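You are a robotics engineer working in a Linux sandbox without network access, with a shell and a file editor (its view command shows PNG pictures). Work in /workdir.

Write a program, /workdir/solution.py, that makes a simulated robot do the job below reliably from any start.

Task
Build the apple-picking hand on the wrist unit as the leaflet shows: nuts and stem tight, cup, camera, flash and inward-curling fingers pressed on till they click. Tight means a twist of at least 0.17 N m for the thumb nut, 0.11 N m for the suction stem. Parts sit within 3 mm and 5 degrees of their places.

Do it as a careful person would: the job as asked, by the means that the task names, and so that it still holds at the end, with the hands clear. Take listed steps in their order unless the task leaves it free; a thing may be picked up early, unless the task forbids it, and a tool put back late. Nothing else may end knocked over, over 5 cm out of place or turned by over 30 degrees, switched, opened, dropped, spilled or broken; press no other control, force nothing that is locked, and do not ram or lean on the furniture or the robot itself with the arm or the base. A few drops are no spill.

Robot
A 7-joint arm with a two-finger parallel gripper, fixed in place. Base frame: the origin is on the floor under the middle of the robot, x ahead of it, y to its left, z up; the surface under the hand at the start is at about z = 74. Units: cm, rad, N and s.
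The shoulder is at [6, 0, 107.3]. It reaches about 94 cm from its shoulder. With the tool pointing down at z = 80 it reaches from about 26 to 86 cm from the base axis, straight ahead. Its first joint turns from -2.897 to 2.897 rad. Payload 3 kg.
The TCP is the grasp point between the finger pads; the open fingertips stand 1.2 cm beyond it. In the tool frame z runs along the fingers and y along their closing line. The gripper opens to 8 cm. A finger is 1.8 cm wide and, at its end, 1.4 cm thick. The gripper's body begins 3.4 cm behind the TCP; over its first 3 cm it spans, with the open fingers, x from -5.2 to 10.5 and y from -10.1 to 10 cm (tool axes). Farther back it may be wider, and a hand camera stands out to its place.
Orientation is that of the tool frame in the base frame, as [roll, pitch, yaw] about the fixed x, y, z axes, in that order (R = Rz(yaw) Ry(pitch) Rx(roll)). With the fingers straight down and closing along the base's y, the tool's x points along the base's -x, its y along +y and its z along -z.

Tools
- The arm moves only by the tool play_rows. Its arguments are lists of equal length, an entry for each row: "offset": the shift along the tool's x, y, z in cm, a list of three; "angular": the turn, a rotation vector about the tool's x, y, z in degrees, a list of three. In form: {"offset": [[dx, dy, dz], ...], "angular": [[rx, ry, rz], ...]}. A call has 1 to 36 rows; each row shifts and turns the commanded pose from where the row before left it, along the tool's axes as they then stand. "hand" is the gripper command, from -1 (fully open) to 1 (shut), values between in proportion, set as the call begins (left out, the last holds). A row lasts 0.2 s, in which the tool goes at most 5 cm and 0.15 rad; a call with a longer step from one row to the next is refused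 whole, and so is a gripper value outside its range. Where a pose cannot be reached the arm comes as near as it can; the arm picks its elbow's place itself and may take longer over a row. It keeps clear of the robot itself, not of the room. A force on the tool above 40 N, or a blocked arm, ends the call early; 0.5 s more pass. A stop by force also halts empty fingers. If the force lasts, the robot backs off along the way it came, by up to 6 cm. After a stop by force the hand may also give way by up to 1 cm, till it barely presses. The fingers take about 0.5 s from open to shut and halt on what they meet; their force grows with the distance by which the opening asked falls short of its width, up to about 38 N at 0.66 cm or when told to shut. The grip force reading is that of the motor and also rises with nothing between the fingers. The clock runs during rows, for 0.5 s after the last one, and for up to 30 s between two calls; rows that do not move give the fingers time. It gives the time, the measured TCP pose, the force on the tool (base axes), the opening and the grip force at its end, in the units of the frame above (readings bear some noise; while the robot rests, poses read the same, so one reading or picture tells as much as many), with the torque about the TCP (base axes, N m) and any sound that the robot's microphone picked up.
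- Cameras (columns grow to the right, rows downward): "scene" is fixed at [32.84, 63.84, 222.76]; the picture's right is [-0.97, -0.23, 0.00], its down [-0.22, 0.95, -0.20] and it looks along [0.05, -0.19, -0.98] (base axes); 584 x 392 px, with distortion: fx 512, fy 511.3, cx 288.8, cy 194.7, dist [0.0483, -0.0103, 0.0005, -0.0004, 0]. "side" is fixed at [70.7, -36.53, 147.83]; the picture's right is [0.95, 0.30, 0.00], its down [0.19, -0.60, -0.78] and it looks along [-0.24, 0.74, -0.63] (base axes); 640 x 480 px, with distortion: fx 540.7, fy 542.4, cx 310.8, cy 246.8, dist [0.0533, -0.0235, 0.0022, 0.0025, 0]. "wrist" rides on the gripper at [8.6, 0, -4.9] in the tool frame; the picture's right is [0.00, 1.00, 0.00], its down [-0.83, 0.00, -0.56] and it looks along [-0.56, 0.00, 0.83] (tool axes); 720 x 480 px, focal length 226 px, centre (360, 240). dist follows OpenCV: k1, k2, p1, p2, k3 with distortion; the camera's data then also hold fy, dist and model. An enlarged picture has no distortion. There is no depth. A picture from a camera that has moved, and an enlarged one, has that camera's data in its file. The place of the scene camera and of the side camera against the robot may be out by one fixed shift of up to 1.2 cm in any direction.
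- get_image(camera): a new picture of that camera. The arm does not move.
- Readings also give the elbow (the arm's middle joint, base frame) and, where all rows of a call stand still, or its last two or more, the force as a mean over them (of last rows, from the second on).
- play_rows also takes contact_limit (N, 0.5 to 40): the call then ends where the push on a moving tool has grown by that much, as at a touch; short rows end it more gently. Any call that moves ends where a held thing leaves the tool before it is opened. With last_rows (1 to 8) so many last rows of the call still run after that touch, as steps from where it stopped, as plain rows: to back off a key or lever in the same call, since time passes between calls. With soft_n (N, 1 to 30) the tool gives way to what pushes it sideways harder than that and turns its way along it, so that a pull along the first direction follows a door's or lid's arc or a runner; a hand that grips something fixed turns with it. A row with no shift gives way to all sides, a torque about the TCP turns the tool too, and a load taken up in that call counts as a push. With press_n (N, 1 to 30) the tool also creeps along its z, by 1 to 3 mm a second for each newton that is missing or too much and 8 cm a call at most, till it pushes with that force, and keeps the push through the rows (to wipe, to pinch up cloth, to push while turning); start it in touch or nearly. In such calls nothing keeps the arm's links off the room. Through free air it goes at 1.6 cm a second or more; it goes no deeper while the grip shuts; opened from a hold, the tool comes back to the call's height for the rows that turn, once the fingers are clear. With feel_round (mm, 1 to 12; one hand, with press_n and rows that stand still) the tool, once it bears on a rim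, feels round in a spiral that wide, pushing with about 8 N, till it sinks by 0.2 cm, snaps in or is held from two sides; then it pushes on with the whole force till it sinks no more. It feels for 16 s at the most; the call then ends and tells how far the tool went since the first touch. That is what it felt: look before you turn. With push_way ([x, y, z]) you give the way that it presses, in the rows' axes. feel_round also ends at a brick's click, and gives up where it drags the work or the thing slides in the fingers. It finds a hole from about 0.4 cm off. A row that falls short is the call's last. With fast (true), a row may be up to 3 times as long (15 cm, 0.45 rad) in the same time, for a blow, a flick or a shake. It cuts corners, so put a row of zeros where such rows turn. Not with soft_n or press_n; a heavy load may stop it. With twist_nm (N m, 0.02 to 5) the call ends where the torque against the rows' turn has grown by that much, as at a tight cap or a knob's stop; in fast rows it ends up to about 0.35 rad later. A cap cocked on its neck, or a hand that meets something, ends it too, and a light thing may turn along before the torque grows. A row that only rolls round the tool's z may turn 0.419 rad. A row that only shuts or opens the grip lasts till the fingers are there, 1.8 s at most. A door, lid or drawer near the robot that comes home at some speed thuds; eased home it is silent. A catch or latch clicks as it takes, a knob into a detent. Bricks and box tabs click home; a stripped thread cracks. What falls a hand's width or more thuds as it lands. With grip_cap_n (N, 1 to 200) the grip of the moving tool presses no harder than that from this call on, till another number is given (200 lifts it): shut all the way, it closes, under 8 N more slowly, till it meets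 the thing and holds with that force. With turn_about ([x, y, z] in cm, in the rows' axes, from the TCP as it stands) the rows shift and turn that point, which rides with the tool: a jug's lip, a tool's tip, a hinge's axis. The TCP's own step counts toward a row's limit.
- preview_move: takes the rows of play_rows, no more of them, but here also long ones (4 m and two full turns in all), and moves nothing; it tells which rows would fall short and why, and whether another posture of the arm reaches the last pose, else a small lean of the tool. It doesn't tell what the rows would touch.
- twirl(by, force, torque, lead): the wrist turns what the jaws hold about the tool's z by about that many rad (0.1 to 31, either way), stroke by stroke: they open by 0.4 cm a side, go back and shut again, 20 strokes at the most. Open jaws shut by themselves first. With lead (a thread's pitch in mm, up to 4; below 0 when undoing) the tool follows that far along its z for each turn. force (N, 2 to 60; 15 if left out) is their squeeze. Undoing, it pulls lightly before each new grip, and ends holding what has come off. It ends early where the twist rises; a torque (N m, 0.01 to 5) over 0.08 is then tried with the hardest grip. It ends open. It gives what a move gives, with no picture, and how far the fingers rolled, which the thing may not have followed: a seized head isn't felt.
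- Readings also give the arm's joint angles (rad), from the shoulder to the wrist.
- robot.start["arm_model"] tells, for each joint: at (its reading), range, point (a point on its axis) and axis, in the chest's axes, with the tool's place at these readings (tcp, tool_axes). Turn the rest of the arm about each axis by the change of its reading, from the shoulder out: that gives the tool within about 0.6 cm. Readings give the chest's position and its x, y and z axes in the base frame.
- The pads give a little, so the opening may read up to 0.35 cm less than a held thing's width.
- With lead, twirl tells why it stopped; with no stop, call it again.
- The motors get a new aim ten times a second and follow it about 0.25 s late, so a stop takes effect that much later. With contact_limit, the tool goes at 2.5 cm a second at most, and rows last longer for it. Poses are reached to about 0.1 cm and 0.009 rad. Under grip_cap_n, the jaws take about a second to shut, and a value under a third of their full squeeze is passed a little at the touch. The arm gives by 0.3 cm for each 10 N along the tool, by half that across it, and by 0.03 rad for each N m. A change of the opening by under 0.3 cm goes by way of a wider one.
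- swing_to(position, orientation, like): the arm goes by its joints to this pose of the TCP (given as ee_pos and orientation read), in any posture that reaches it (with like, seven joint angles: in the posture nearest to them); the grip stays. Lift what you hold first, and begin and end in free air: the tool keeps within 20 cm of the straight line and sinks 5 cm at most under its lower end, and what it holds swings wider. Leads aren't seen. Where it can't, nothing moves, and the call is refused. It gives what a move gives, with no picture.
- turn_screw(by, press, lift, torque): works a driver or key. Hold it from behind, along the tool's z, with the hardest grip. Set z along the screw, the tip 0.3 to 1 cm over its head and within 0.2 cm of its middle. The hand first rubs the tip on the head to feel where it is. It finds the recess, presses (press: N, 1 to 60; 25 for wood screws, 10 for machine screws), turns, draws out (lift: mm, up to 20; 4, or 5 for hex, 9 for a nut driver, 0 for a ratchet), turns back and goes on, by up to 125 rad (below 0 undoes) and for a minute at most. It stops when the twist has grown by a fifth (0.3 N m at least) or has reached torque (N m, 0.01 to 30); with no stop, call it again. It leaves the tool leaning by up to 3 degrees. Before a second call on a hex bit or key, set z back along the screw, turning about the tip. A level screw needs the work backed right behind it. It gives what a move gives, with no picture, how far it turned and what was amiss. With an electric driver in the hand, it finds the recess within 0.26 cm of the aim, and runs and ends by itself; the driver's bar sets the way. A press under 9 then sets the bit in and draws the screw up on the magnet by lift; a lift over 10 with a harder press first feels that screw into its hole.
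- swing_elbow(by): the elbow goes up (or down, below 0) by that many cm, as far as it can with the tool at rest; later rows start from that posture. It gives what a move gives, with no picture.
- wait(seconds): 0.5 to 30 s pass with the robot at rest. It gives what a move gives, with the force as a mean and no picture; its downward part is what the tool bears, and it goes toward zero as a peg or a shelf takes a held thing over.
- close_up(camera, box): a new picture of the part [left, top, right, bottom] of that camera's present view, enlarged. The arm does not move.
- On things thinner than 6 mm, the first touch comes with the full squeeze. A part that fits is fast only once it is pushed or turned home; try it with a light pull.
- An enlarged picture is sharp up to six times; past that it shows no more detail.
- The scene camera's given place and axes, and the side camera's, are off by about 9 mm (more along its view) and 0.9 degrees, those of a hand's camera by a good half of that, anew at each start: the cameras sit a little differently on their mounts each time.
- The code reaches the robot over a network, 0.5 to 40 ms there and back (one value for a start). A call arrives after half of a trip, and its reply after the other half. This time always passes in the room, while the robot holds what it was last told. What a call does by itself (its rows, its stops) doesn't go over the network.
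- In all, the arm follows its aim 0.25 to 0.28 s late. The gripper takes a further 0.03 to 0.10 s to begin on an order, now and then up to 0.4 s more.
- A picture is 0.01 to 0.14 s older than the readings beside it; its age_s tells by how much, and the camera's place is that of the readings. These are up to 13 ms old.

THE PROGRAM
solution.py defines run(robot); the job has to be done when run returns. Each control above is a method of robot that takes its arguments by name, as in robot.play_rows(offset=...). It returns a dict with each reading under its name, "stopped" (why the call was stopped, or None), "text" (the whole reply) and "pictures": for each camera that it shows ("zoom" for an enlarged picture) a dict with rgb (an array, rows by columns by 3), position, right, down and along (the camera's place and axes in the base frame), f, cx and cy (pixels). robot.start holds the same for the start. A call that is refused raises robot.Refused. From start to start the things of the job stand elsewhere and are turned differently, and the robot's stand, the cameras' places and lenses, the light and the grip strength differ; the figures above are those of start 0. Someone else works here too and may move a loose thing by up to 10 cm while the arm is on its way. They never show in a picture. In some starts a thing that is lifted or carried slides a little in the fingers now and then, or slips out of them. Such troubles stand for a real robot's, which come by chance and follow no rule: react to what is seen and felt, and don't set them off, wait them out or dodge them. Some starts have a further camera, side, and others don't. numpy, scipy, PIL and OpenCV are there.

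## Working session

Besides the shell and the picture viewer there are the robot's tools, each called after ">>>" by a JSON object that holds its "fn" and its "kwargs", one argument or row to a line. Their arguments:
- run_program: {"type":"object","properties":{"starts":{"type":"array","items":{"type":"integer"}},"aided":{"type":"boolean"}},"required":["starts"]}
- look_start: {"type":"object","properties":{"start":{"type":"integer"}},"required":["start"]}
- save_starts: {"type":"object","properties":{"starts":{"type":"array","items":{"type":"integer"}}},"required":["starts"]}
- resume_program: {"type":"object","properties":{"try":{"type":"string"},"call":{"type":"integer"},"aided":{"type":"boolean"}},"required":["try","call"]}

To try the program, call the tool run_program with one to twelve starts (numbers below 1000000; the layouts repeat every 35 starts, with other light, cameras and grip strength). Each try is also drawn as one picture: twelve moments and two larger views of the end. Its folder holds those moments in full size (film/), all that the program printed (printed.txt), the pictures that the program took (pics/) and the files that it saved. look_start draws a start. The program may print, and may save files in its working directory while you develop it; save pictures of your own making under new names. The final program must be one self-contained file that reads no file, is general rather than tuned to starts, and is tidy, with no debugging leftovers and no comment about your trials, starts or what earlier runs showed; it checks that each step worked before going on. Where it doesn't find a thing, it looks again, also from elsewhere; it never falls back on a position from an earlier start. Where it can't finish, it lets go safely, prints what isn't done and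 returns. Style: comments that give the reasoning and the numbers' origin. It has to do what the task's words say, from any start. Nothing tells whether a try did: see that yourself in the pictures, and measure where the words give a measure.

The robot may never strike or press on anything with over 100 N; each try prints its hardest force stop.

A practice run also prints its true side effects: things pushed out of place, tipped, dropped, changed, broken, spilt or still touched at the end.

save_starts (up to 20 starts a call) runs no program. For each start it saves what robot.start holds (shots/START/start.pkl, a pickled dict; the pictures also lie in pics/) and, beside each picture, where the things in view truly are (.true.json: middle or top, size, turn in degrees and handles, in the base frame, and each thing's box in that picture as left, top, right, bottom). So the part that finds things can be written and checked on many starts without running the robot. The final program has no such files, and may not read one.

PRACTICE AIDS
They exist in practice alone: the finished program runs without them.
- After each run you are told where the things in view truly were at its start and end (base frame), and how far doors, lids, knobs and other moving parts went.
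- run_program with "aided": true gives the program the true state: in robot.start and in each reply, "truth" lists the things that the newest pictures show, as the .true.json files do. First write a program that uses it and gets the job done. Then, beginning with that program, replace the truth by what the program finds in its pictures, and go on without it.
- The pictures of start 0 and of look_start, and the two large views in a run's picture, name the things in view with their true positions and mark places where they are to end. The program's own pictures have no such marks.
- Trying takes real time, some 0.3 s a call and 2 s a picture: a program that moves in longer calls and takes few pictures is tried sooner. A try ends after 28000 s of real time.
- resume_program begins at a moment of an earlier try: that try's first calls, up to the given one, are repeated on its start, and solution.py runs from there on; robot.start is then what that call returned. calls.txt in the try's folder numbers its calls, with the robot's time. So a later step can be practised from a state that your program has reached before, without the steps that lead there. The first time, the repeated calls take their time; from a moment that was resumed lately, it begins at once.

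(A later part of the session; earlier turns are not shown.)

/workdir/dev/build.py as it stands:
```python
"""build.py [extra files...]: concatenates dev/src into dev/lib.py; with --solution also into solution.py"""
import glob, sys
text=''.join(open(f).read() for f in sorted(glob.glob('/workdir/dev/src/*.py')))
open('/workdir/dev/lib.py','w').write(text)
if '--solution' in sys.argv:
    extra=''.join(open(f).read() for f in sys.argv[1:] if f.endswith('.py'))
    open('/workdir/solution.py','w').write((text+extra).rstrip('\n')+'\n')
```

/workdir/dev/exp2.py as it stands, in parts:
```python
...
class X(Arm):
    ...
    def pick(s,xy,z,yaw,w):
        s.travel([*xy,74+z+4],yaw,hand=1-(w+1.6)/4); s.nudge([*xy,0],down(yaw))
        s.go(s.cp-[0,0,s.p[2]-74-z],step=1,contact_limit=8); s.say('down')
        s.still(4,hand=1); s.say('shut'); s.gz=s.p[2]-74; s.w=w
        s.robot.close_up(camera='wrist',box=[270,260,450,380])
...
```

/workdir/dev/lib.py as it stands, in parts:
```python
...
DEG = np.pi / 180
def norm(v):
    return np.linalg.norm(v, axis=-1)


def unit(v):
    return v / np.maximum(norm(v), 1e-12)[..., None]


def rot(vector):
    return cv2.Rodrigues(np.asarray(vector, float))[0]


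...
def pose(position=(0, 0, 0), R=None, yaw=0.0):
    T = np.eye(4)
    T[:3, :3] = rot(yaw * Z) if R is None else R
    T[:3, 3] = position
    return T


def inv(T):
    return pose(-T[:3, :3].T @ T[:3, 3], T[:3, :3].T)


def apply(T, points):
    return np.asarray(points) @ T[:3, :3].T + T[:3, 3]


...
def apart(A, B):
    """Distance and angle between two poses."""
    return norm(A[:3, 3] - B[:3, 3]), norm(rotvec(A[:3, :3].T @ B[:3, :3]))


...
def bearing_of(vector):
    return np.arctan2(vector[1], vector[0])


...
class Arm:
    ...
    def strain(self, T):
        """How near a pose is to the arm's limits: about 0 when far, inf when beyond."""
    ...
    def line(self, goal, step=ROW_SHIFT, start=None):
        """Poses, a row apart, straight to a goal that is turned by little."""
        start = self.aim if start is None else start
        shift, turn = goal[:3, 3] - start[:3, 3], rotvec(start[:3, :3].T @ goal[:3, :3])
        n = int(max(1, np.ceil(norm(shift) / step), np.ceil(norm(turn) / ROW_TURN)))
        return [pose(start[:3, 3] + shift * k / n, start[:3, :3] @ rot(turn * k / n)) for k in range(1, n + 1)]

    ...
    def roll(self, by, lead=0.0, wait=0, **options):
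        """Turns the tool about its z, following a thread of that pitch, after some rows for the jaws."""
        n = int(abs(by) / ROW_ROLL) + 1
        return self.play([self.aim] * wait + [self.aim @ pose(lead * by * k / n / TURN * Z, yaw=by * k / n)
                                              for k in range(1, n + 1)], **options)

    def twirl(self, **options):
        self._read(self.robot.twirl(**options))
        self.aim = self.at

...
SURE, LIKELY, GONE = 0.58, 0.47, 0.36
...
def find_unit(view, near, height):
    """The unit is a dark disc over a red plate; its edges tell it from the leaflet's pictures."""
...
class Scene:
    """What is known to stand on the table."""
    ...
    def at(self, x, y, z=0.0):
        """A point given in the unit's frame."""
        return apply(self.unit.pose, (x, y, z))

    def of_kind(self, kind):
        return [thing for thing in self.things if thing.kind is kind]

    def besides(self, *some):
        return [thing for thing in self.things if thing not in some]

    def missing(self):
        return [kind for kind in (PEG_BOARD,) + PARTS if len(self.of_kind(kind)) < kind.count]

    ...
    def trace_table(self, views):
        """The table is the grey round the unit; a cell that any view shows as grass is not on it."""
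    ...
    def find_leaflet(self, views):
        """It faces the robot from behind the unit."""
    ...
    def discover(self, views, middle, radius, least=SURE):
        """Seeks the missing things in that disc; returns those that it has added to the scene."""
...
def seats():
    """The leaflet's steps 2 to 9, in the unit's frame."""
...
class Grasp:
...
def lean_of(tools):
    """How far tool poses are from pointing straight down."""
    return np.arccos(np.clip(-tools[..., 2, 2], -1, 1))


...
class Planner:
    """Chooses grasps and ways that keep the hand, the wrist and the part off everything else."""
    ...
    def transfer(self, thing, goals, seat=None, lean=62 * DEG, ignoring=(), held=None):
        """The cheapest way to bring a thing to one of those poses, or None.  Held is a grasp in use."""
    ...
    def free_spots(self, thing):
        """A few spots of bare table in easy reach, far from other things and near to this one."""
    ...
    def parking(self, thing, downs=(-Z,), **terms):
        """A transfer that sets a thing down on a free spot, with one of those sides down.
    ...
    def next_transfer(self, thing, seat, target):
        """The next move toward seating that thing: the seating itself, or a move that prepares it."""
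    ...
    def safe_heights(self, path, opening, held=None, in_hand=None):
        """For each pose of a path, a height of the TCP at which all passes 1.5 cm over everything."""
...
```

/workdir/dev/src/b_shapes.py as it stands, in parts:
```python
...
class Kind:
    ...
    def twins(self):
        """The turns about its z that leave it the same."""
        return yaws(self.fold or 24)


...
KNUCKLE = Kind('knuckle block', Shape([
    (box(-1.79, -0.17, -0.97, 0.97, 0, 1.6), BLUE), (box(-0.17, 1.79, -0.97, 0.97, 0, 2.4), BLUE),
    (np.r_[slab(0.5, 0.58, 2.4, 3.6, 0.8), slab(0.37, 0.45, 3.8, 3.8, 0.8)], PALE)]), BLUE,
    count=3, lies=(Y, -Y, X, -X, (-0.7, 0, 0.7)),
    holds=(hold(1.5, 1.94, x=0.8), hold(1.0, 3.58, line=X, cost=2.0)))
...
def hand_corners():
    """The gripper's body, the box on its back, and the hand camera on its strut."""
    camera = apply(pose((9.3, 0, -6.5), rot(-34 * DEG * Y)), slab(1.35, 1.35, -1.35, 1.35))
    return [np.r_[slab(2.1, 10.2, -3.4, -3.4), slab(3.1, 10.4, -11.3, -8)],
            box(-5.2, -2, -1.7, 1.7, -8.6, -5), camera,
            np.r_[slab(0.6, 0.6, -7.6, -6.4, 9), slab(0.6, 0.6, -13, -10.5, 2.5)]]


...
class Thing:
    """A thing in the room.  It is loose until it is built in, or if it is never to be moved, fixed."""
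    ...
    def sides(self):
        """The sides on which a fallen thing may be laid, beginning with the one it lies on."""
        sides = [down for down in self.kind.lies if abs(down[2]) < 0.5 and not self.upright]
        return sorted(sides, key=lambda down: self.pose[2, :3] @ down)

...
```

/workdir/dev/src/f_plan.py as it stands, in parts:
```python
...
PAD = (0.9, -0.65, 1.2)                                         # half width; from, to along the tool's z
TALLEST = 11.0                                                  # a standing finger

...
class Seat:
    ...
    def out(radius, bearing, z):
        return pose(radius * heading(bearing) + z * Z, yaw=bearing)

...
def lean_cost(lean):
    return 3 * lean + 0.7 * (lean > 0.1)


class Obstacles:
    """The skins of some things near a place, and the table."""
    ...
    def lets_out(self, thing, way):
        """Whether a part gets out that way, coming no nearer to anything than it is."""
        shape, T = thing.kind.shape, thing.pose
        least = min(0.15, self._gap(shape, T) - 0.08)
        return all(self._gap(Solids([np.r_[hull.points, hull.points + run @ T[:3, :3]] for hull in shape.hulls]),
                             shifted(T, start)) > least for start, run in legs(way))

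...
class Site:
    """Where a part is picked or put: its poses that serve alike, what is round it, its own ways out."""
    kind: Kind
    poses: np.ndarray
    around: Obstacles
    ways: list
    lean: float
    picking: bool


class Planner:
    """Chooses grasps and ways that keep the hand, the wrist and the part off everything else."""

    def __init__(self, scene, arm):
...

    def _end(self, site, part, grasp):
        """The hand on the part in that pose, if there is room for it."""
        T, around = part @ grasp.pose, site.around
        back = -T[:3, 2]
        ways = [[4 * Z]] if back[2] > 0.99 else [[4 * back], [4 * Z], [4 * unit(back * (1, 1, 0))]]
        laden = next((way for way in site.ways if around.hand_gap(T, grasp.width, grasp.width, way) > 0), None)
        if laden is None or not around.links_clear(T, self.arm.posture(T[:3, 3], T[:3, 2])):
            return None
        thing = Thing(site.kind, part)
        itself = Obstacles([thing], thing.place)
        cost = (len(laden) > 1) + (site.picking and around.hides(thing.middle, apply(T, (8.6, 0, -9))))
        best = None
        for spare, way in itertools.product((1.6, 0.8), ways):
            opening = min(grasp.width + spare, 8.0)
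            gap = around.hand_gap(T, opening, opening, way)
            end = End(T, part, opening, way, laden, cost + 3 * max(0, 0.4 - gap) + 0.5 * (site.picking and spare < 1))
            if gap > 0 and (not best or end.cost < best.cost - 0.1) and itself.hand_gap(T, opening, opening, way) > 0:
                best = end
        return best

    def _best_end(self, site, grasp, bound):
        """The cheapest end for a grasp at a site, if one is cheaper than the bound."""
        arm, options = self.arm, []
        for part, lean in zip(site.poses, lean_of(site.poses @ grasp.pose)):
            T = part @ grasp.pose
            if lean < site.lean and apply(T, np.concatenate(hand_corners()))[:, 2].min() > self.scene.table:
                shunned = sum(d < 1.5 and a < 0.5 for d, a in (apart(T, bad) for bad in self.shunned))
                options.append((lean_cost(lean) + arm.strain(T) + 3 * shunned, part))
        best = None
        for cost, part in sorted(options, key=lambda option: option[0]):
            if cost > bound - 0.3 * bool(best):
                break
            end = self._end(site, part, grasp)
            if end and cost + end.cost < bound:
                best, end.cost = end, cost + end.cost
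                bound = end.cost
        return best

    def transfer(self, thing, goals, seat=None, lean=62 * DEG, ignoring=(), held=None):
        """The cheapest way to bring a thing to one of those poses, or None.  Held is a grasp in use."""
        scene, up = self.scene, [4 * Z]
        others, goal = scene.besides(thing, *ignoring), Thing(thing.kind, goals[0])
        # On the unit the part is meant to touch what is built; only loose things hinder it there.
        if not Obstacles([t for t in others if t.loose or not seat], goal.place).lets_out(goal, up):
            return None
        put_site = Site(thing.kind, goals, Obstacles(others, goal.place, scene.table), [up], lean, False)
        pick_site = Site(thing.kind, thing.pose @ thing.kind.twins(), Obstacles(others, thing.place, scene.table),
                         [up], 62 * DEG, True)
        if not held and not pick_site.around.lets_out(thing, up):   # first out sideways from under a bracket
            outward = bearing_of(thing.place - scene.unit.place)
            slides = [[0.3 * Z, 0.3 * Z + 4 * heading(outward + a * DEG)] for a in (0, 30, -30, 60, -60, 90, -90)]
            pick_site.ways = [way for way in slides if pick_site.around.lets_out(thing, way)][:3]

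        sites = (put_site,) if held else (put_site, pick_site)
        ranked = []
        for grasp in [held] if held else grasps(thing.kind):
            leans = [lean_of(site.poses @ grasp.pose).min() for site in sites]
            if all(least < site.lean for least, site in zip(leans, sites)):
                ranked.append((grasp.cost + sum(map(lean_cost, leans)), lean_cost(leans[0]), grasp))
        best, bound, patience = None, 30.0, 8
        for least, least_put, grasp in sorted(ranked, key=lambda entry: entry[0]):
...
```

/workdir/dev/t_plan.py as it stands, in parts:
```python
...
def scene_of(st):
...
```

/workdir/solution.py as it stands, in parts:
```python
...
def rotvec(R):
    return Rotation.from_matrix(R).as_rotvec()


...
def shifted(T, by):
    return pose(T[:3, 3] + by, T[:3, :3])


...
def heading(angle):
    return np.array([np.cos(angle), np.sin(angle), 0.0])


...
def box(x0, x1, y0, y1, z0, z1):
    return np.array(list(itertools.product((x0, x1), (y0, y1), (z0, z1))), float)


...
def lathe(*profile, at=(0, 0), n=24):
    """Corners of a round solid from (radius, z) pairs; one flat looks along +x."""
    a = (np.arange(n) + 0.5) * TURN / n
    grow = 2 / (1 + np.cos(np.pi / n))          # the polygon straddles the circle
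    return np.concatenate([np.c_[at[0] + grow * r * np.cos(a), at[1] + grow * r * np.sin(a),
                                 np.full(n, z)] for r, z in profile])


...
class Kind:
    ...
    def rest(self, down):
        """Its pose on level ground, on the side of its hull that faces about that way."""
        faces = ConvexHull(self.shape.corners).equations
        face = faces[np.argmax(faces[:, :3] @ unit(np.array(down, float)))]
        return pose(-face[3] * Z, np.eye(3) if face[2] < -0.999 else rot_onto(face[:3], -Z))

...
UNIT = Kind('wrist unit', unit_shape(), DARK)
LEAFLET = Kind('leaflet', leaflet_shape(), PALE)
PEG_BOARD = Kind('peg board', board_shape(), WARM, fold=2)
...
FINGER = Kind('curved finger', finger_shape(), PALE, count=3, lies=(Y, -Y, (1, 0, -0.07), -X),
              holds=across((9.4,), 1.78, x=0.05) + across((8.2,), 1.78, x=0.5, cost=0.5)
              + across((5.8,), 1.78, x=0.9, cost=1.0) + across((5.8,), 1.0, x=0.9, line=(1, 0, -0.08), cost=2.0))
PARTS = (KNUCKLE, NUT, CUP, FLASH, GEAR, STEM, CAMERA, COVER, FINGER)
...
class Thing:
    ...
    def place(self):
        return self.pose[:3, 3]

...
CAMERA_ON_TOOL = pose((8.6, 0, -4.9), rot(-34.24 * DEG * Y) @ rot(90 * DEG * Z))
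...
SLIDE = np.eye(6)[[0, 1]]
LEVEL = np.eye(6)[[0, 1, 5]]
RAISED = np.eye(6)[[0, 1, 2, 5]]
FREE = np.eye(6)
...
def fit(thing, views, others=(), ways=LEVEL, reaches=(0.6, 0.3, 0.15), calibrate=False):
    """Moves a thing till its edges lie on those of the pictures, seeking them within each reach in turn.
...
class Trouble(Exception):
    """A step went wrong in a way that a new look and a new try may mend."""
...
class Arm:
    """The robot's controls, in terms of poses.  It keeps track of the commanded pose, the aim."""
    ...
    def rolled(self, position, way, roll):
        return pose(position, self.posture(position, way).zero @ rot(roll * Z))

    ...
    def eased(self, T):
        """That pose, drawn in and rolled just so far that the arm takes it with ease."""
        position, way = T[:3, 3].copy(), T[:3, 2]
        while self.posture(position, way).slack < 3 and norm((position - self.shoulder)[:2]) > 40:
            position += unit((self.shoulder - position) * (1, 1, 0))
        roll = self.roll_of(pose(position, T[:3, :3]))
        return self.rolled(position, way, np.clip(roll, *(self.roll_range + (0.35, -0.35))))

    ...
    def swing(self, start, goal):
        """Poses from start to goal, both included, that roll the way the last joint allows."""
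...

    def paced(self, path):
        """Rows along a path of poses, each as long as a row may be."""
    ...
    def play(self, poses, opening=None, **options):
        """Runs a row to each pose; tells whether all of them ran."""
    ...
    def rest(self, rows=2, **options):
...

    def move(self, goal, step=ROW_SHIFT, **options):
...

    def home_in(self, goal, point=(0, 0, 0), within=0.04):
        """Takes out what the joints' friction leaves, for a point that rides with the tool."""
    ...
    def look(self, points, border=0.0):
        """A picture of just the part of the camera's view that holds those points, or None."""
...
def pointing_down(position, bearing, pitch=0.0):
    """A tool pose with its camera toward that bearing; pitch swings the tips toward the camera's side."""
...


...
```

View /workdir/pics/m1.png

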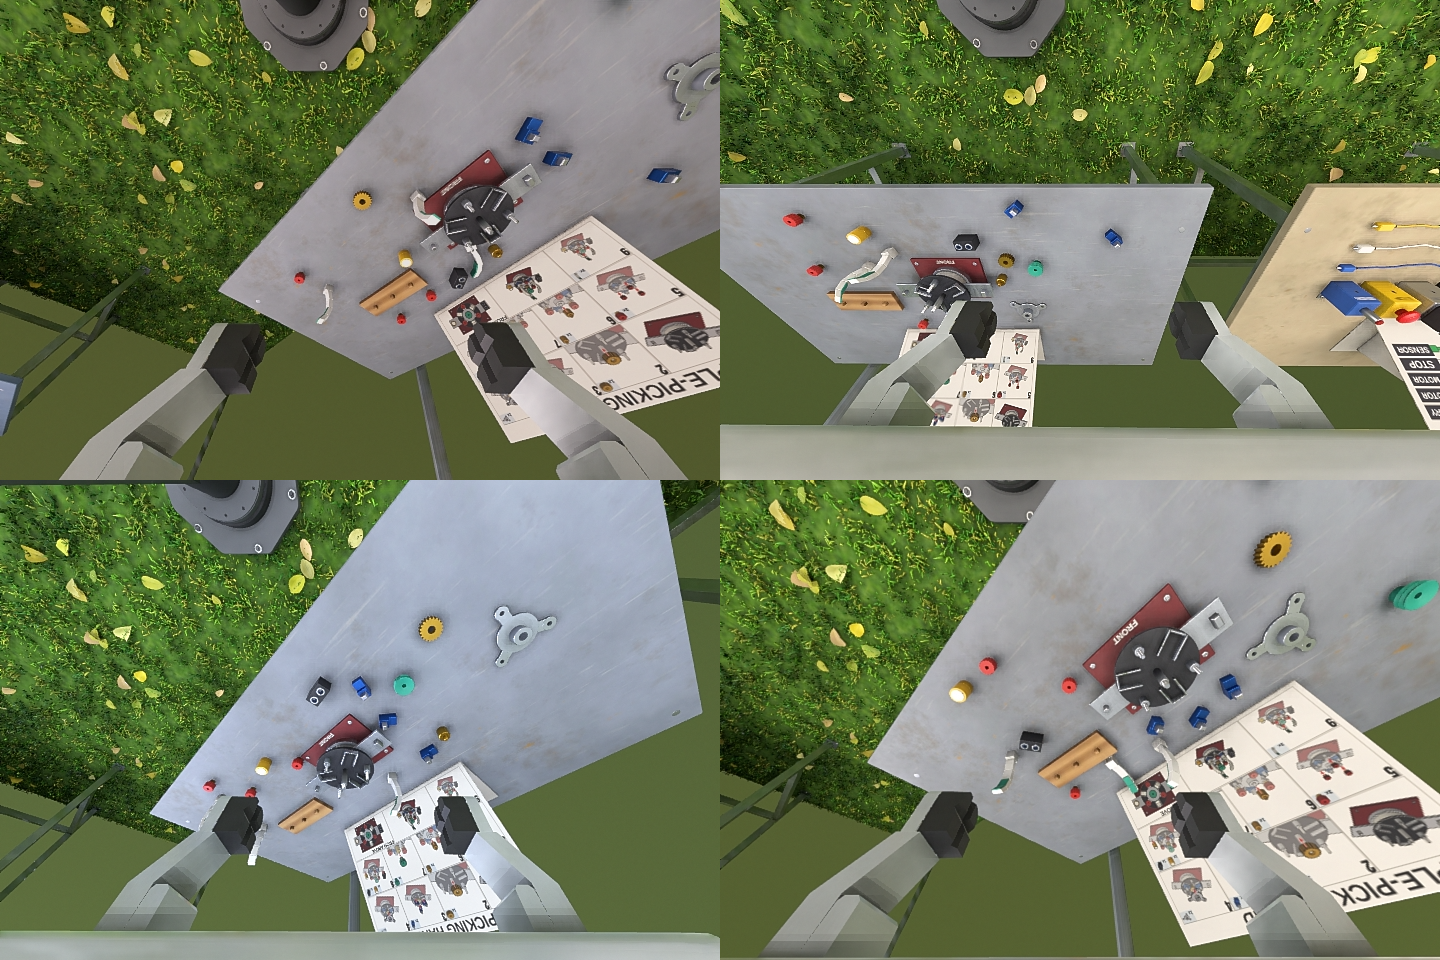

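```bash
cd /workdir && export OMP_NUM_THREADS=1 OPENBLAS_NUM_THREADS=1 && cat > /tmp/t.py <<'EOF'
import sys; sys.path.insert(0,'/workdir/dev')
from t_plan import *
S,arm=scene_of(17); P=Planner(S,arm)
oh=Planner._hinders
def h(self,o,plan):
    r=oh(self,o,plan)
    if r: print('  hinders',o.kind.name,apply(inv(S.unit.pose),o.place),'for',plan.thing.kind.name,apply(inv(S.unit.pose),plan.thing.place),'->',apply(inv(S.unit.pose),plan.put.part[:3,3]),'lean',lean_of(plan.pick.pose)/DEG,plan.pick.way_laden)
    return r
Planner._hinders=h
seat=seats()[1]; thing=min(S.of_kind(KNUCKLE),key=lambda t:norm(t.place-S.unit.place))
for n in range(3):
    plan=P.next_transfer(thing,seat,S.unit.pose@seat.pose); print(plan.thing.kind.name,plan.seat is not None,apply(inv(S.unit.pose),plan.put.part[:3,3])); plan.thing.pose=plan.put.part
EOF
python3 /tmp/t.py
```

```text
  hinders knuckle block [-14.64  -9.14   0.  ] for knuckle block [-13.15  -0.1    0.  ] -> [-45.42 -17.98   0.  ] lean 45.0 [array([0. , 0. , 0.3]), array([-2.87,  2.78,  0.3 ])]
knuckle block False [-45.42 -17.98   0.  ]
  hinders suction cup [-20.89  -4.49   0.  ] for knuckle block [-13.15  -0.1    0.  ] -> [-21.36 -16.78   0.  ] lean 45.0 [array([0. , 0. , 0.3]), array([-2.87,  2.78,  0.3 ])]
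suction cup False [-21.36 -16.78   0.  ]
knuckle block False [-21.21   0.19   0.  ]
```

```bash
cd /workdir && python3 - <<'EOF'
s=open('dev/src/f_plan.py').read()
s=s.replace('''    """Where a part is picked or put: its poses that serve alike, what is round it, its own ways out."""
    kind: Kind
    poses: np.ndarray
    around: Obstacles
    ways: list
    lean: float
    picking: bool
''','''    """Where a part is picked or put: its poses that serve alike, what is round it, its own ways out.

    The hand may lean up to lean there, and stand askew to the part by one of the skews.
    """
    kind: Kind
    poses: np.ndarray
    around: Obstacles
    ways: list
    lean: float
    picking: bool
    skews: tuple = (0.0,)
''')
s=s.replace('''    def _end(self, site, part, grasp):
        """The hand on the part in that pose, if there is room for it."""
        T, around = part @ grasp.pose, site.around
        back = -T[:3, 2]
''','''    def _end(self, site, part, T, grasp):
        """The hand at T on the part in that pose, if there is room for it."""
        around, back = site.around, -T[:3, 2]
''')
s=s.replace('''        for part, lean in zip(site.poses, lean_of(site.poses @ grasp.pose)):
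            T = part @ grasp.pose
            if lean < site.lean and apply(T, np.concatenate(hand_corners()))[:, 2].min() > self.scene.table:
                shunned = sum(d < 1.5 and a < 0.5 for d, a in (apart(T, bad) for bad in self.shunned))
                options.append((lean_cost(lean) + arm.strain(T) + 3 * shunned, part))
        best = None
        for cost, part in sorted(options, key=lambda option: option[0]):
            if cost > bound - 0.3 * bool(best):
                break
            end = self._end(site, part, grasp)
''','''        for part, skew in itertools.product(site.poses, site.skews):
            T = part @ grasp.pose
            T[:3, :3] = rot(skew * Z) @ T[:3, :3]
            cost = lean_cost(lean_of(T)) + 5 * abs(skew)
            if lean_of(T) < site.lean and cost < bound and apply(T, BODY)[:, 2].min() > self.scene.table:
                shunned = sum(d < 1.5 and a < 0.5 for d, a in (apart(T, bad) for bad in self.shunned))
                options.append((cost + arm.strain(T) + 3 * shunned, part, T))
        best = None
        for cost, part, T in sorted(options, key=lambda option: option[0]):
            if cost > bound - 0.3 * bool(best):
                break
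            end = self._end(site, part, T, grasp)
''')
s=s.replace('''TALLEST = 11.0 ''','''BODY = np.concatenate(hand_corners())
TALLEST = 11.0 ''')
old=s[s.index("        scene, up = self.scene, [4 * Z]"):s.index("        if not held and not pick_site.around.lets_out")]
s=s.replace(old,'''        scene, up = self.scene, [4 * Z]
        goal, at_pick = Thing(thing.kind, goals[0]), scene.besides(thing, *ignoring)
        at_put = at_pick if seat else scene.besides(thing)
        # On the unit the part is meant to touch what is built; only loose things hinder it there.
        if not Obstacles([t for t in at_put if t.loose or not seat], goal.place).lets_out(goal, up):
            return None
        put_site = Site(thing.kind, goals, Obstacles(at_put, goal.place, scene.table), [up], lean, False)
        pick_site = Site(thing.kind, thing.pose @ thing.kind.twins(), Obstacles(at_pick, thing.place, scene.table),
                         [up], 62 * DEG, True)
        # Where a part is only taken to a better place, the closing jaws may turn it into line.
        if not seat and thing.kind.fold and (goal.upright or not thing.upright) and goal.upright == thing.upright:
            pick_site.skews = np.radians((0, 15, -15, 28, -28))
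''').replace("(goal.upright or not thing.upright) and goal.upright == thing.upright","goal.upright == thing.upright")
open('dev/src/f_plan.py','w').write(s)
EOF
export OMP_NUM_THREADS=1 OPENBLAS_NUM_THREADS=1 && python3 dev/build.py && (timeout 550 python3 dev/t_plan.py 2 17 6 8 12 > /tmp/a.txt 2>&1 & timeout 550 python3 dev/t_plan.py 15 11 19 13 16 18 > /tmp/b.txt 2>&1; wait; cat /tmp/a.txt /tmp/b.txt)
```

```text
2 12s PARK block g2.0 c2.6+5.1+2.4 t30/30 2s | PARK finger g5.0 c2.3+0.3+0.9 t1/0 3s | PARK finger g5.6 c2.4+2.6+3.9 t30/60 1s
17 13s PARK block g2.3 c0.3+5.8+2.3 t30/30 slide 5s | PARK block g2.5 c0.4+6.1+2.3 t30/30 2s | finger g9.7 c0.1+4.1+2.4 t30/30 0s
6 12s PARK block g1.9 c2.3+3.2+1.8 t15/15 3s | PARK finger g5.0 c2.3+1.9+1.7 t1/0 1s | PARK finger g5.8 c2.4+3.8+3.3 t45/45 0s
8 17s block g2.7 c0.4+1.7+3.0 t15/15 0s | nut g2.7 c0.4+3.0+1.6 t15/15 2s | PARK camera g3.4 c0.7+5.3+1.6 t15/15 9s | finger g10.3 c0.3+3.3+1.6 t15/15 0s
12 6s PARK block g3.0 c1.5+2.4+0.0 t0/0 2s
15 18s PARK finger g9.4 c0.0+1.4+0.0 t0/0 5s | PARK block g2.3 c3.2+5.9+3.1 t30/30 1s | nut g2.3 c0.2+4.0+2.4 t30/30 1s | stem g2.0 c0.3+3.6+2.3 t30/30 slide 6s
11 14s PARK block g3.0 c1.5+2.6+0.0 t0/0 2s | PARK finger g7.3 c2.0+6.7+3.3 t34/34 7s | PARK finger g9.7 c0.2+2.5+4.0 t26/60 1s
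19 10s PARK block g1.9 c2.3+3.2+1.9 t15/15 2s | PARK finger g8.4 c0.7+4.4+3.9 t27/60 1s
13 14s head g3.4 c0.7+2.8+1.6 t15/15 3s | PARK camera g2.6 c0.2+2.5+0.0 t0/0 6s | finger g9.9 c0.2+3.2+2.5 t30/30 0s
16 10s PARK finger g9.4 c0.0+1.4+0.2 t0/0 2s | nut g2.3 c0.2+3.8+2.4 t30/30 1s | PARK camera g2.0 c0.0+0.4+0.0 t0/0 3s
18 13s gear g2.0 c0.9+1.9+2.4 t15/15 1s | nut g2.7 c0.4+3.1+1.6 t15/15 2s | PARK camera g2.0 c0.0+0.2+0.0 t0/0 7s
```

```bash
cd /workdir && cat > dev/src/g_job.py <<'EOF'
# ---------------------------------------------------------------- the job

TABLE_GUESS = 74.0      # from the robot's description; the survey measures the true height
TOUCH = 5               # N; the least push that stands clear of the force sensor's noise while moving
PITCH = 0.1             # of the threads: a nut sinks 0.6 cm in about 35 rad


class Job:
    """Surveys the table and builds the parts in, one after the other."""

    def __init__(self, robot):
        self.arm = Arm(robot)
        self.scene = self.planner = None
        self.held = self.in_hand = None         # the thing in the jaws, and its pose in the tool frame
        self.built = []                         # (seat, thing) for each step that is done

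    # -- getting about

    def must(self, ran, doing):
        if not ran:
            raise Trouble(f'stopped while {doing}: {self.arm.stopped}')

    def travel(self, goal, opening=None):
        """Takes the hand up, over everything, and to the goal or as near above it as is safe."""
        arm = self.arm
        path = arm.swing(arm.aim, goal)
        heights = self.planner.safe_heights(path, max(arm.width, opening or 0), self.held, self.in_hand)
        heights[[0, -1]] = np.maximum(heights[[0, -1]], (arm.aim[2, 3], goal[2, 3]))
        heights = np.minimum(np.maximum.accumulate(heights), np.maximum.accumulate(heights[::-1])[::-1])
        path = [shifted(T, (height - T[2, 3]) * Z) for T, height in zip(path, heights)]
        if heights[0] > arm.aim[2, 3] + 0.3:
            self.must(arm.move(shifted(arm.aim, (heights[0] - arm.aim[2, 3]) * Z), step=2.5), 'rising')
        rows = arm.paced(path[1:])
        self.must(arm.play(rows + rows[-1:], opening), 'travelling')

    def feel_along(self, poses, doing):
        """Goes through those poses slowly, and stops at any touch."""
        for T in poses:
            self.must(self.arm.move(T, contact_limit=TOUCH), doing)

    def look_from(self, point, bearing, out=11, up=36, pitch=20 * DEG):
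        """Takes the camera that far out from a point toward a bearing, and that far above it."""
        T = pointing_down((0, 0, 0), bearing, pitch)
        eye = point + out * heading(bearing) + up * Z
        self.travel(self.arm.eased(shifted(T, eye - (T @ CAMERA_ON_TOOL)[:3, 3])), 8.0)

    # -- finding things

    def find_the_unit(self):
        """It shows in the first picture as a rule; else the hand looks all round."""
        arm = self.arm
        view = arm.view(arm.robot.start['pictures']['wrist'], np.r_[arm.at[:2, 3], TABLE_GUESS])
        for bearing in np.radians((0, 50, 100, -50, -100, 0)):
            found = find_unit(view, arm.shoulder, TABLE_GUESS)
            if found:
                self.scene = Scene(found)
                self.planner = Planner(self.scene, arm)
                return
            below = np.r_[arm.shoulder[:2], TABLE_GUESS] + 58 * heading(bearing)
            arm.play(arm.paced(arm.swing(arm.aim, pointing_down(below + 40 * Z, bearing + np.pi, 15 * DEG))))
            view = arm.look(below + lathe((60, 0)))
        raise Trouble('the wrist unit is nowhere to be seen')

    def tour(self):
        """Pictures of the whole table from its front and its back, and of the unit from each station.

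        The low stations hold the tool at another angle, which tells the table's height
        from the camera's place on the hand.
        """
        scene, arm = self.scene, self.arm
        tiles, close, wide = [], [], []
        for side in (-1, 1):
            bearing = bearing_of(scene.unit.pose[:3, 1] * side)
            for x, low in ((28, False), (-6, False), (-40, False), (0, True))[::-side]:
                x += 12 * (side > 0 and not low)
                self.look_from(scene.at(x, 0), bearing, **dict(out=14, up=22, pitch=-20 * DEG) if low else {})
                reach = 20 if low else 29
                tiles.append(arm.look(apply(scene.unit.pose, box(x - reach, x + reach, -22, 22, 0, 0))))
                close.append(arm.look(scene.unit.corners, 0.5))
                if abs(x) < 10 and not low:
                    wide.append(arm.look(apply(scene.unit.pose, box(-40, 40, -22, 30, 0, 15))))
        return ([view for view in views if view] for views in (tiles, close, wide))

    def survey(self):
        scene = self.scene
        tiles, close, wide = self.tour()
        fit(scene.unit, close, (), LEVEL, (1.2, 0.8, 0.5), calibrate=True)
        fit(scene.unit, close, (), RAISED, (0.5, 0.3, 0.2, 0.12, 0.08, 0.08), calibrate=True)
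        if likeness(scene.unit, close)[0] < GONE:
            raise Trouble('the wrist unit could not be measured')
        scene.trace_table(tiles + wide)
        scene.find_leaflet(tiles + wide)
        for least in (SURE, LIKELY):
            scene.discover(tiles, scene.unit.place, 62, least)

    def seek(self, kind, near=None):
        """Looks for one more thing of that kind: round a place from three sides, then everywhere."""
        scene, arm, known = self.scene, self.arm, len(self.scene.of_kind(kind))

        def found(views, middle, radius, levels):
            return any(scene.discover(views, middle, radius, least) is None or len(scene.of_kind(kind)) > known
                       for least in levels)

        views = []
        for turn in (np.pi, np.pi / 2, -np.pi / 2) if near is not None else ():
            near = np.r_[near[:2], scene.table]
            self.look_from(near, bearing_of(near - arm.shoulder) + turn, out=10, up=28)
            views.append(arm.look(near + lathe((17, 0), (12, TALLEST))))
            if found(views, near, 17, (SURE, LIKELY)[:1 + (len(views) == 3)]):
                return True
        tiles, _, _ = self.tour()
        self.forget_moved(tiles)
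        return found(tiles, scene.unit.place, 62, (SURE, LIKELY, GONE + 0.05))

    def refit(self, thing, views):
        """Corrects a loose thing's pose by new pictures.  Tells whether it may still be where it was."""
        others, trial = self.scene.besides(thing), Thing(thing.kind, thing.pose)
        fit(trial, views, others, LEVEL if thing.kind.fold or not thing.upright else SLIDE)
        score, sights = likeness(trial, views, others)
        if sights > 0.3 and score > GONE:
            thing.pose = trial.pose
        return sights <= 0.3 or score > GONE

    def forget_moved(self, views, near=None):
        """Drops the loose things that the pictures don't bear out from the scene, and returns them."""
        moved = []
        for thing in self.scene.things:
            if thing.loose and (near is None or norm((thing.place - near)[:2]) < 20):
                score, sights = likeness(thing, views, self.scene.besides(thing))
                if sights > 0.5 and score < LIKELY and not self.refit(thing, views):
                    moved.append(thing)
        self.scene.things = self.scene.besides(*moved)
        return moved

    def lost(self, things, where=None):
        """Finds things again that are not where they were; what was planned with them is void."""
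        self.scene.things = self.scene.besides(*things)
        for thing in things:
            if thing.kind in self.scene.missing():
                self.seek(thing.kind, thing.place if where is None else where)
        raise Trouble(' and '.join(f'a {thing.kind.name}' for thing in things) + ' had to be found again')

    # -- taking

    def approach(self, plan):
        """Brings the open hand before the part, looking twice on the way.  Returns the grasp's pose."""
        arm, thing, end = self.arm, plan.thing, plan.pick
        planned = thing.pose
        self.travel(shifted(end.pose, end.way_open[-1]), end.opening)
        moved = self.forget_moved([arm.look(thing.place + lathe((16, 0), (10, TALLEST)))], thing.place)
        if moved:
            self.lost(moved)
        self.feel_along([shifted(end.pose, end.way_open[-1])], 'coming down')
        if not self.refit(thing, [arm.look(thing.corners, 1.0)]):
            self.lost([thing])
        T = thing.pose @ inv(planned) @ end.pose
        shift, turn = apart(T, end.pose)
        if shift > 0.4 or turn > 5 * DEG:
            raise Trouble(f'the {thing.kind.name} has shifted')
        return T

    def grip(self, thing, T, end, width):
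        """Goes in to T along the end's way and shuts the jaws on the thing."""
        arm, before = self.arm, shifted(T, end.way_open[-1])
        try:
            near = shifted(T, 0.7 * end.way_open[-1])
            self.feel_along([near], 'reaching in')
            arm.home_in(near)
            self.feel_along([T], 'reaching in')
            arm.home_in(T)
            arm.rest(4, opening=0.0, grip_cap_n=200)
            # The pads give by up to 0.35 cm; a part that is gripped askew reads wider.
            if not width - 0.5 < arm.width < end.opening - 0.3:
                raise Trouble(f'the jaws did not close on the {thing.kind.name}')
        except Trouble:
            self.planner.shunned.append(T)
            arm.rest(4, opening=end.opening)
            arm.move(before)
            raise
        self.held, self.in_hand = thing, inv(arm.at) @ thing.pose

    def take(self, plan):
        T = self.approach(plan)
        self.grip(plan.thing, T, plan.pick, plan.grasp.width)
        if self.arm.width < plan.grasp.width + 0.1:     # the jaws have centred it and turned it into line
            self.in_hand = inv(plan.grasp.pose)
        start = self.arm.aim
        self.feel_along([shifted(start, offset) for offset in plan.pick.way_laden], 'lifting')

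    # -- carrying

    def check_hold(self):
        """Sees how the part sits in the fingers; it may have slid or turned between them."""
        arm, thing = self.arm, self.held
        thing.pose = arm.at @ self.in_hand
        views, others = [arm.look(thing.corners, 1.5)], self.scene.besides(thing)
        best = (0.0, thing.pose)
        for x, z, pitch in [(0, 0, 0)] + list(itertools.product((0, 0.6, -0.6), (0, 0.7, -0.7), (0, 0.2, -0.2)))[1:]:
            trial = Thing(thing.kind, arm.at @ pose((x, 0, z), rot(pitch * Y)) @ self.in_hand)
            fit(trial, views, others, FREE, (0.5, 0.3, 0.15, 0.1))
            best = max(best, (likeness(trial, views, others)[0], trial.pose), key=lambda entry: entry[0])
            if best[0] > SURE:
                break
        if best[0] < GONE:
            raise Trouble(f'the {thing.kind.name} is not seen in the fingers')
        thing.pose, self.in_hand = best[1], inv(arm.at) @ best[1]

    def carry(self, plan):
        """Brings the part over where it is to go.  Returns the plan, made anew if the part has slid."""
        arm, thing = self.arm, plan.thing
        for _ in range(4):
            goal, seat = plan.put.part, plan.seat
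            above = shifted(goal, (self.scene.table + seat.guide - goal[2, 3] + 1.5 if seat else 2.0) * Z)
            self.travel(above @ inv(self.in_hand))
            if not arm.move(above @ inv(self.in_hand), contact_limit=TOUCH):
                self.must(arm.move(shifted(arm.aim, 1.5 * Z)), 'carrying')
            self.check_hold()
            shift, turn = apart(goal @ inv(self.in_hand), plan.put.pose)
            if shift < 0.3 and turn < 4 * DEG:
                return plan
            held = Grasp(inv(self.in_hand), plan.grasp.width)
            plan = (seat and self.planner.transfer(thing, goal @ thing.kind.twins(), seat, 32 * DEG, held=held)
                    or self.planner.parking(thing, [-Z] + thing.sides(), held=held))
            if not plan:
                break
        raise Trouble(f'the {thing.kind.name} sits badly in the fingers')

    def height_over(self, goal):
        return (self.arm.at @ self.in_hand)[2, 3] - goal[2, 3]

    def unload(self):
        """Aims the tool at where it is, so that it pushes on nothing."""
        arm = self.arm
        arm.move(pose(arm.at[:3, 3], arm.aim[:3, :3]))

    def let_go(self, end):
        arm, thing = self.arm, self.held
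        self.unload()
        thing.pose = arm.at @ self.in_hand
        arm.rest(4, opening=end.opening)
        self.held, start = None, arm.aim
        self.feel_along([shifted(start, offset) for offset in end.way_open], 'drawing back')

    def park(self, plan):
        """Sets the part down on the table and sees that it stays as it was put."""
        arm, thing, goal = self.arm, plan.thing, plan.put.part
        T = goal @ inv(self.in_hand)
        arm.move(shifted(T, 0.6 * Z), contact_limit=TOUCH)
        arm.home_in(shifted(T, 0.6 * Z))
        arm.move(shifted(arm.aim, -0.9 * Z), step=0.1, contact_limit=2)
        self.let_go(plan.put)
        thing.pose = goal
        if not self.refit(thing, [arm.look(thing.corners, 1.0)]):
            self.lost([thing])

    def abandon(self):
        """Gets rid of whatever is in the jaws, gently and on a free spot, and finds it again."""
        arm, thing, scene = self.arm, self.held, self.scene
        where = arm.at[:3, 3]
        if arm.width > 0.4:
            where = self.planner.free_spots(thing)[0]
            self.travel(pose(where, arm.aim[:3, :3]))
            arm.move(pose(where + Z, arm.aim[:3, :3]), step=0.3, contact_limit=3)
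            self.unload()
            arm.rest(4, opening=min(arm.width + 2, 8.0))
        self.held = None
        scene.things.remove(thing)
        self.seek(thing.kind, where)

    # -- building in

    def lower(self, seat, goal):
        """Leads the part down its guide; tells whether it got to where it rests, or is pressed from."""
        arm, foot = self.arm, self.in_hand[:3, 3]
        above = shifted(goal, (self.scene.table + seat.guide + 0.3 - goal[2, 3]) * Z) @ inv(self.in_hand)
        if not arm.move(above, contact_limit=TOUCH):
            return False
        arm.home_in(above, foot)
        beyond, enough = (0.3, 0.5) if seat.click else (0.3, 0.2) if seat.torque else (0.1 * (not seat.early), 0.12)
        for limit in (4, 8, 14, None, 8):
            if limit:
                arm.move(shifted(arm.aim, -(self.height_over(goal) + beyond) * Z), step=0.15, contact_limit=limit)
            else:                               # it bears on the guide's rim
                arm.rest(10, press_n=8, feel_round=3, push_way=(-Z @ arm.at[:3, :3]).tolist())
            if self.height_over(goal) < enough:
                return True
            self.unload()                       # this also gives way to a chamfer's sideways push
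        return False

    def press(self):
        """Presses ever harder till the part clicks; one that wasn't heard to is tried with a light pull."""
        arm = self.arm
        for force in (10, 20, 30):
            arm.rest(5, press_n=force, push_way=(-Z @ arm.at[:3, :3]).tolist())
            if any('snap' in sound for sound in arm.heard):
                return True
        self.unload()
        return not arm.move(shifted(arm.aim, 0.3 * Z), step=0.05, contact_limit=2.5)

    def measure(self, thing, target):
        """How far above its place a part sits, by a new picture; None if it isn't seen on its guide."""
        others, views = self.scene.besides(thing), []
        for turn in (0, 2, -2):
            if turn:
                self.travel(self.arm.eased(shifted(self.arm.aim @ pose(yaw=turn), 0 * Z)))
            views.append(self.arm.look(apply(target, thing.kind.shape.corners), 1.5))
            trials = []
            for z in (0, 0.6, 1.2):
                trial = Thing(thing.kind, shifted(target, z * Z))
                fit(trial, views, others, RAISED, (0.4, 0.25, 0.12))
                trials.append((*likeness(trial, views, others), trial.pose))
            score, sights, T = max(trials, key=lambda entry: entry[0])
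            if sights > 0.3 and score > GONE and norm((T - target)[:2, 3]) < 0.3:
                thing.pose = T
                return T[2, 3] - target[2, 3]
        return None

    def turn_down(self, seat, thing, target):
        """Runs a screwed part down its thread with a light grip, in strokes as long as the wrist allows."""
        arm, opening = self.arm, thing.kind.holds[0][2] + 0.8
        first, last = arm.roll_range + (0.15, -0.15)
        T = arm.rolled(np.r_[target[:2, 3], thing.pose[2, 3] + seat.grip], -Z, first + 0.2)
        self.travel(T, opening)
        self.feel_along([shifted(T, 2 * Z)], 'coming down')
        arm.home_in(shifted(T, 2 * Z))
        self.feel_along([T], 'coming down')
        for _ in range(10):
            arm.home_in(pose(np.r_[target[:2, 3], arm.at[2, 3]], arm.at[:3, :3]))
            arm.rest(5, opening=0.0, grip_cap_n=8)
            if not arm.roll(last - arm.last_joint, PITCH, twist_nm=0.06) and 'torque' in arm.stopped:
                break
            arm.roll(first - arm.last_joint, wait=2, opening=opening)
        arm.rest(3, opening=opening, grip_cap_n=200)
        arm.twirl(by=6, force=15, torque=seat.torque, lead=10 * PITCH)
        tight = 'torque' in (arm.stopped or '')
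        self.feel_along([shifted(arm.aim, 4 * Z)], 'drawing back')
        return tight

    def build_in(self, plan):
        """Puts the held part on its guide, makes it fast, and sees that it sits in its place."""
        arm, thing, seat = self.arm, plan.thing, plan.seat
        goal = plan.put.part
        target = shifted(goal, -seat.early * Z)
        arm.heard.clear()
        if not (self.lower(seat, goal) and (not seat.click or self.press())):
            self.unload()
            arm.move(shifted(arm.aim, (self.scene.table + seat.guide + 1.5 - (arm.at @ self.in_hand)[2, 3]) * Z),
                     step=0.3)
            return False
        self.let_go(plan.put)
        height, tight = self.measure(thing, target), not seat.torque
        for _ in range(3):
            if seat.torque and height is not None and not (tight and height < 0.2):
                tight = self.turn_down(seat, thing, target)
                height = self.measure(thing, target)
        if height is None:
            self.lost([thing], target[:3, 3])
        if height > 0.2 or not tight:
            raise Trouble(f'the {thing.kind.name} is not home')
        thing.loose = False
        self.built.append((seat, thing))
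        return True

    def target_of(self, seat):
        """A finger follows its knuckle, which has some play in its channel."""
        target = self.scene.unit.pose @ seat.pose
        if seat.kind is FINGER:
            knuckle = min(self.scene.of_kind(KNUCKLE), key=lambda thing: norm(thing.place - target[:3, 3]))
            target = pose(np.r_[apply(knuckle.pose, 0.8 * X)[:2], target[2, 3]], target[:3, :3])
        return target

    def next_plan(self, seat):
        """The next transfer for a step.  Standing parts go first, and of them those nearest the unit."""
        scene = self.scene
        if not any(thing.loose for thing in scene.of_kind(seat.kind)):
            self.seek(seat.kind)
        loose = [thing for thing in scene.of_kind(seat.kind) if thing.loose]
        for thing in sorted(loose, key=lambda thing: norm(thing.place - scene.unit.place)):
            plan = self.planner.next_transfer(thing, seat, self.target_of(seat))
            if plan:
                return plan
        raise Trouble(f'no {seat.kind.name} can be reached' if loose else f'no {seat.kind.name} was found')

    def attempt(self, seat):
        """Makes one transfer toward a step; tells whether the step is done."""
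        plan = self.next_plan(seat)
        self.take(plan)
        for _ in range(3):
            plan = self.carry(plan)
            if not plan.seat:
                self.park(plan)
                return False
            if self.build_in(plan):
                return True
        raise Trouble(f'the {seat.kind.name} would not go on')

    def step(self, seat):
        for _ in range(10):
            try:
                if self.held:
                    self.abandon()
                if self.attempt(seat):
                    return True
            except Trouble as trouble:
                print(f'{seat.kind.name}: {trouble}')
        return False

    def finish(self):
        """Leaves the jaws empty and the hand high over the table's front."""
        if self.held:
            self.abandon()
        self.look_from(self.scene.at(0, -10), bearing_of(-self.scene.unit.pose[:3, 1]))


def run(robot):
    job, steps = Job(robot), seats()
    try:
        job.find_the_unit()
        job.survey()
        for seat in steps:
            if not job.step(seat):
                break
        job.finish()
    except Trouble as trouble:
        print(trouble)
    left = [seat.kind.name for seat in steps[len(job.built):]]
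    print('Not done: ' + ', '.join(left) if left else 'The hand is built.')


EOF
cat > dev/x_log.py <<'EOF'
# ---- development harness (not part of the final program)
import pickle, time, traceback, os
np.set_printoptions(precision=2, suppress=True, linewidth=220)
_L = []; _calls = [0]; _t0 = time.time(); _JOB = [None]; _VIEWS = []; _CK = []
def log(*a):
    j = _JOB[0]; _L.append('[%d %.0f/%.0f] ' % (_calls[0], j.arm.reply['time_s'] if j else 0, time.time() - _t0) + ' '.join(map(str, a)))
def U(T):
    s = _JOB[0].scene
    if s is None: return T[:3, 3]
    Q = inv(s.unit.pose) @ T
    return '%s y%.1f t%.1f' % (Q[:3, 3], np.degrees(bearing_of(Q[:3, 0])), np.degrees(np.arccos(min(1, abs(Q[2, 2])))))
class _Robot:
    def __init__(s, r): s._r = r; s.start = r.start; s.Refused = r.Refused
    def __getattr__(s, n):
        def f(**k):
            r = getattr(s._r, n)(**k); _calls[0] += 1
            if 'ee_pos' in r and n != 'close_up':
                T = pose(r['ee_pos'], Rotation.from_euler('xyz', r['orientation']).as_matrix())
                o = {a: (np.round(b, 2).tolist() if a != 'offset' else len(b)) for a, b in k.items() if a not in ('angular', 'push_way')}
                log('    .', n[:5], ' '.join('%s=%s' % (a[:4], b) for a, b in o.items()), '->', U(T), 'F', np.array(r.get('mean force', r['contact_force'])), 'Tz %.2f' % r['wrist_torque'][2],
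                    'w %.2f' % r['grip_width'], 'q7 %.2f' % r['joint angles'][6], r.get('heard') or '', ('STOP ' + r['stopped']) if r['stopped'] else '', r.get('fingers rolled', ''), r.get('strokes', ''))
                if 'truth' in r and n == 'play_rows': _JOB[0].truth = r['truth']
            return r
        return f
def _wrap(cls, name, show):
    f = getattr(cls, name)
    def g(self, *a, **k):
        t = time.process_time()
        try: r = f(self, *a, **k)
        except Trouble as e: log(name, 'TROUBLE', e); raise
        log(name, show(self, r, *a, **k), '(%.0fs)' % (time.process_time() - t)); return r
    setattr(cls, name, g)
def _plan(p):
    return '%s%s from %s grasp %s lean %.0f/%.0f cost %.1f+%.1f+%.1f open %.1f laden %d to %s' % ('' if p.seat else 'PARK ', p.thing.kind.name, U(p.thing.pose), p.grasp.pose[:3, 3], lean_of(p.pick.pose) / DEG if p.pick else -1, lean_of(p.put.pose) / DEG, p.grasp.cost, p.pick.cost if p.pick else 0, p.put.cost, p.pick.opening if p.pick else 0, len(p.pick.way_laden) if p.pick else 0, U(p.put.part))
_like = likeness; _LIKES = []
def likeness(*a, **k):
    r = _like(*a, **k); _LIKES.append(r); return r
def _likes():
    s = ' '.join('%.2f/%.1f' % x for x in _LIKES[-12:]); _LIKES.clear(); return s
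_wrap(Job, 'next_plan', lambda s, r, seat: '== ' + _plan(r))
_wrap(Job, 'survey', lambda s, r: 'unit %s %.2f mount %s %s missing %s' % (s.scene.unit.place, np.degrees(bearing_of(s.scene.unit.pose[:3, 0])), s.arm.lens.mount[:3, 3], rotvec(s.arm.lens.mount[:3, :3]) * 1000, [k.name for k in s.scene.missing()]))
_wrap(Scene, 'discover', lambda s, r, *a: (_likes() and '') + 'least %.2f ' % a[-1] + '; '.join('%s %s %.2f' % (t.kind.name[-6:], U(t.pose), _like(t, a[0], s.besides(t))[0]) for t in r))
_wrap(Job, 'forget_moved', lambda s, r, *a: '%s %s' % ([t.kind.name for t in r], _likes()))
_wrap(Job, 'measure', lambda s, r, t, target: '%s h=%s %s d=%s %s' % (t.kind.name, r and round(r, 2), U(t.pose), (t.pose - target)[:3, 3], _likes()))
for _n in ('lower', 'press', 'turn_down', 'seek', 'abandon', 'park', 'finish'): _wrap(Job, _n, lambda s, r, *a: r)
_wrap(Job, 'carry', lambda s, r, p: '' if r is p else 'REPLAN ' + _plan(r))
for _n in ('approach', 'grip', 'attempt'): _wrap(Job, _n, lambda s, r, *a: '')
def _refit(self, thing, views, f=Job.refit):
    T = thing.pose; r = f(self, thing, views); log('refit', thing.kind.name, r, (thing.pose - T)[:3, 3], '%.1f' % (apart(T, thing.pose)[1] / DEG), _likes()); return r
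Job.refit = _refit
def _hold(self, f=Job.check_hold):
    H = self.in_hand; _LIKES.clear()
    try: f(self)
    finally: log('hold', self.held.kind.name, 'foot', (self.in_hand - H)[:3, 3], 'turn', rotvec(self.in_hand[:3, :3] @ H[:3, :3].T) / DEG, _likes())
Job.check_hold = _hold
def _view(self, p, aim, f=Arm.view):
    j = _JOB[0]
    _VIEWS.append(dict(call=_calls[0], pic={k: (np.asarray(x, np.uint8) if k == 'rgb' else x) for k, x in p.items()}, at=self.at, width=self.width, aim=aim, held=j.in_hand if j.held else None,
                       things=[(t.kind.name, t.pose, t.loose, t is j.held) for t in j.scene.things] if j.scene else []))
    _VIEWS[-1]['pic']['rgb'] = cv2.imencode('.png', _VIEWS[-1]['pic']['rgb'])[1]
    return f(self, p, aim)
Arm.view = _view
def _state(j):
    return dict(call=_calls[0], things=[(t.kind.name, t.pose, t.loose) for t in j.scene.things], outline=j.scene.outline, mount=j.arm.lens.mount, offsets=list(j.arm.lens.offsets), aim=j.arm.aim,
                built=[j.scene.things.index(t) for _, t in j.built], model=j.arm.robot.start['arm_model'])
def _step(self, seat, f=Job.step):
    _CK.append(_state(self)); return f(self, seat)
Job.step = _step
def _init(self, robot, f=Job.__init__):
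    f(self, robot); _JOB[0] = self
Job.__init__ = _init
_RESUME = None
def _resume(robot):
    ck = pickle.loads(__import__('base64').b64decode(_RESUME)); _calls[0] = ck['call']
    robot.start = dict(robot.start, arm_model=ck['model'], pictures=dict(wrist=dict(rgb=np.zeros((480, 720, 3)), f=ck['f'], cx=360, cy=240)))
    def find(j):
        K = {k.name: k for k in PARTS + (UNIT, LEAFLET, PEG_BOARD)}; T = [Thing(K[n], p, l) for n, p, l in ck['things']]
        j.scene = Scene(T[0]); j.scene.things = T; j.scene.outline = ck['outline']; j.planner = Planner(j.scene, j.arm)
        j.arm.lens.mount = ck['mount']; j.arm.lens.offsets = ck['offsets']; j.arm.aim = ck['aim']; j.skip = list(ck['built']); j.left = ck.get('steps', 99)
    def step(j, seat, f=Job.step):
        if j.skip: j.built.append((seat, j.scene.things[j.skip.pop(0)])); return True
        j.left -= 1
        return j.left >= 0 and f(j, seat)
    Job.find_the_unit = find; Job.survey = lambda j: None; Job.step = step
def run(robot, f=run):
    robot = _Robot(robot)
    if _RESUME: _resume(robot)
    try: f(robot)
    except BaseException: log(traceback.format_exc()); print(traceback.format_exc()[-600:])
    finally:
        open('log.txt', 'w').write('\n'.join(_L) + '\n'); j = _JOB[0]
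        pickle.dump(dict(views=_VIEWS, ck=_CK, mount=j.arm.lens.mount, offsets=j.arm.lens.offsets, f=robot.start['pictures']['wrist']['f'], things=[(t.kind.name, t.pose, t.loose) for t in j.scene.things] if j.scene else []), open('dev.pkl', 'wb'))
        print('robot %.0f s, real %.0f s, cpu %.0f s, %d calls, %d pictures' % (j.arm.reply['time_s'], time.time() - _t0, time.process_time(), _calls[0], len(_VIEWS)))
EOF
python3 dev/build.py --solution dev/x_log.py && python3 -c "import ast;ast.parse(open('solution.py').read())"
```

```text
(no output)
```

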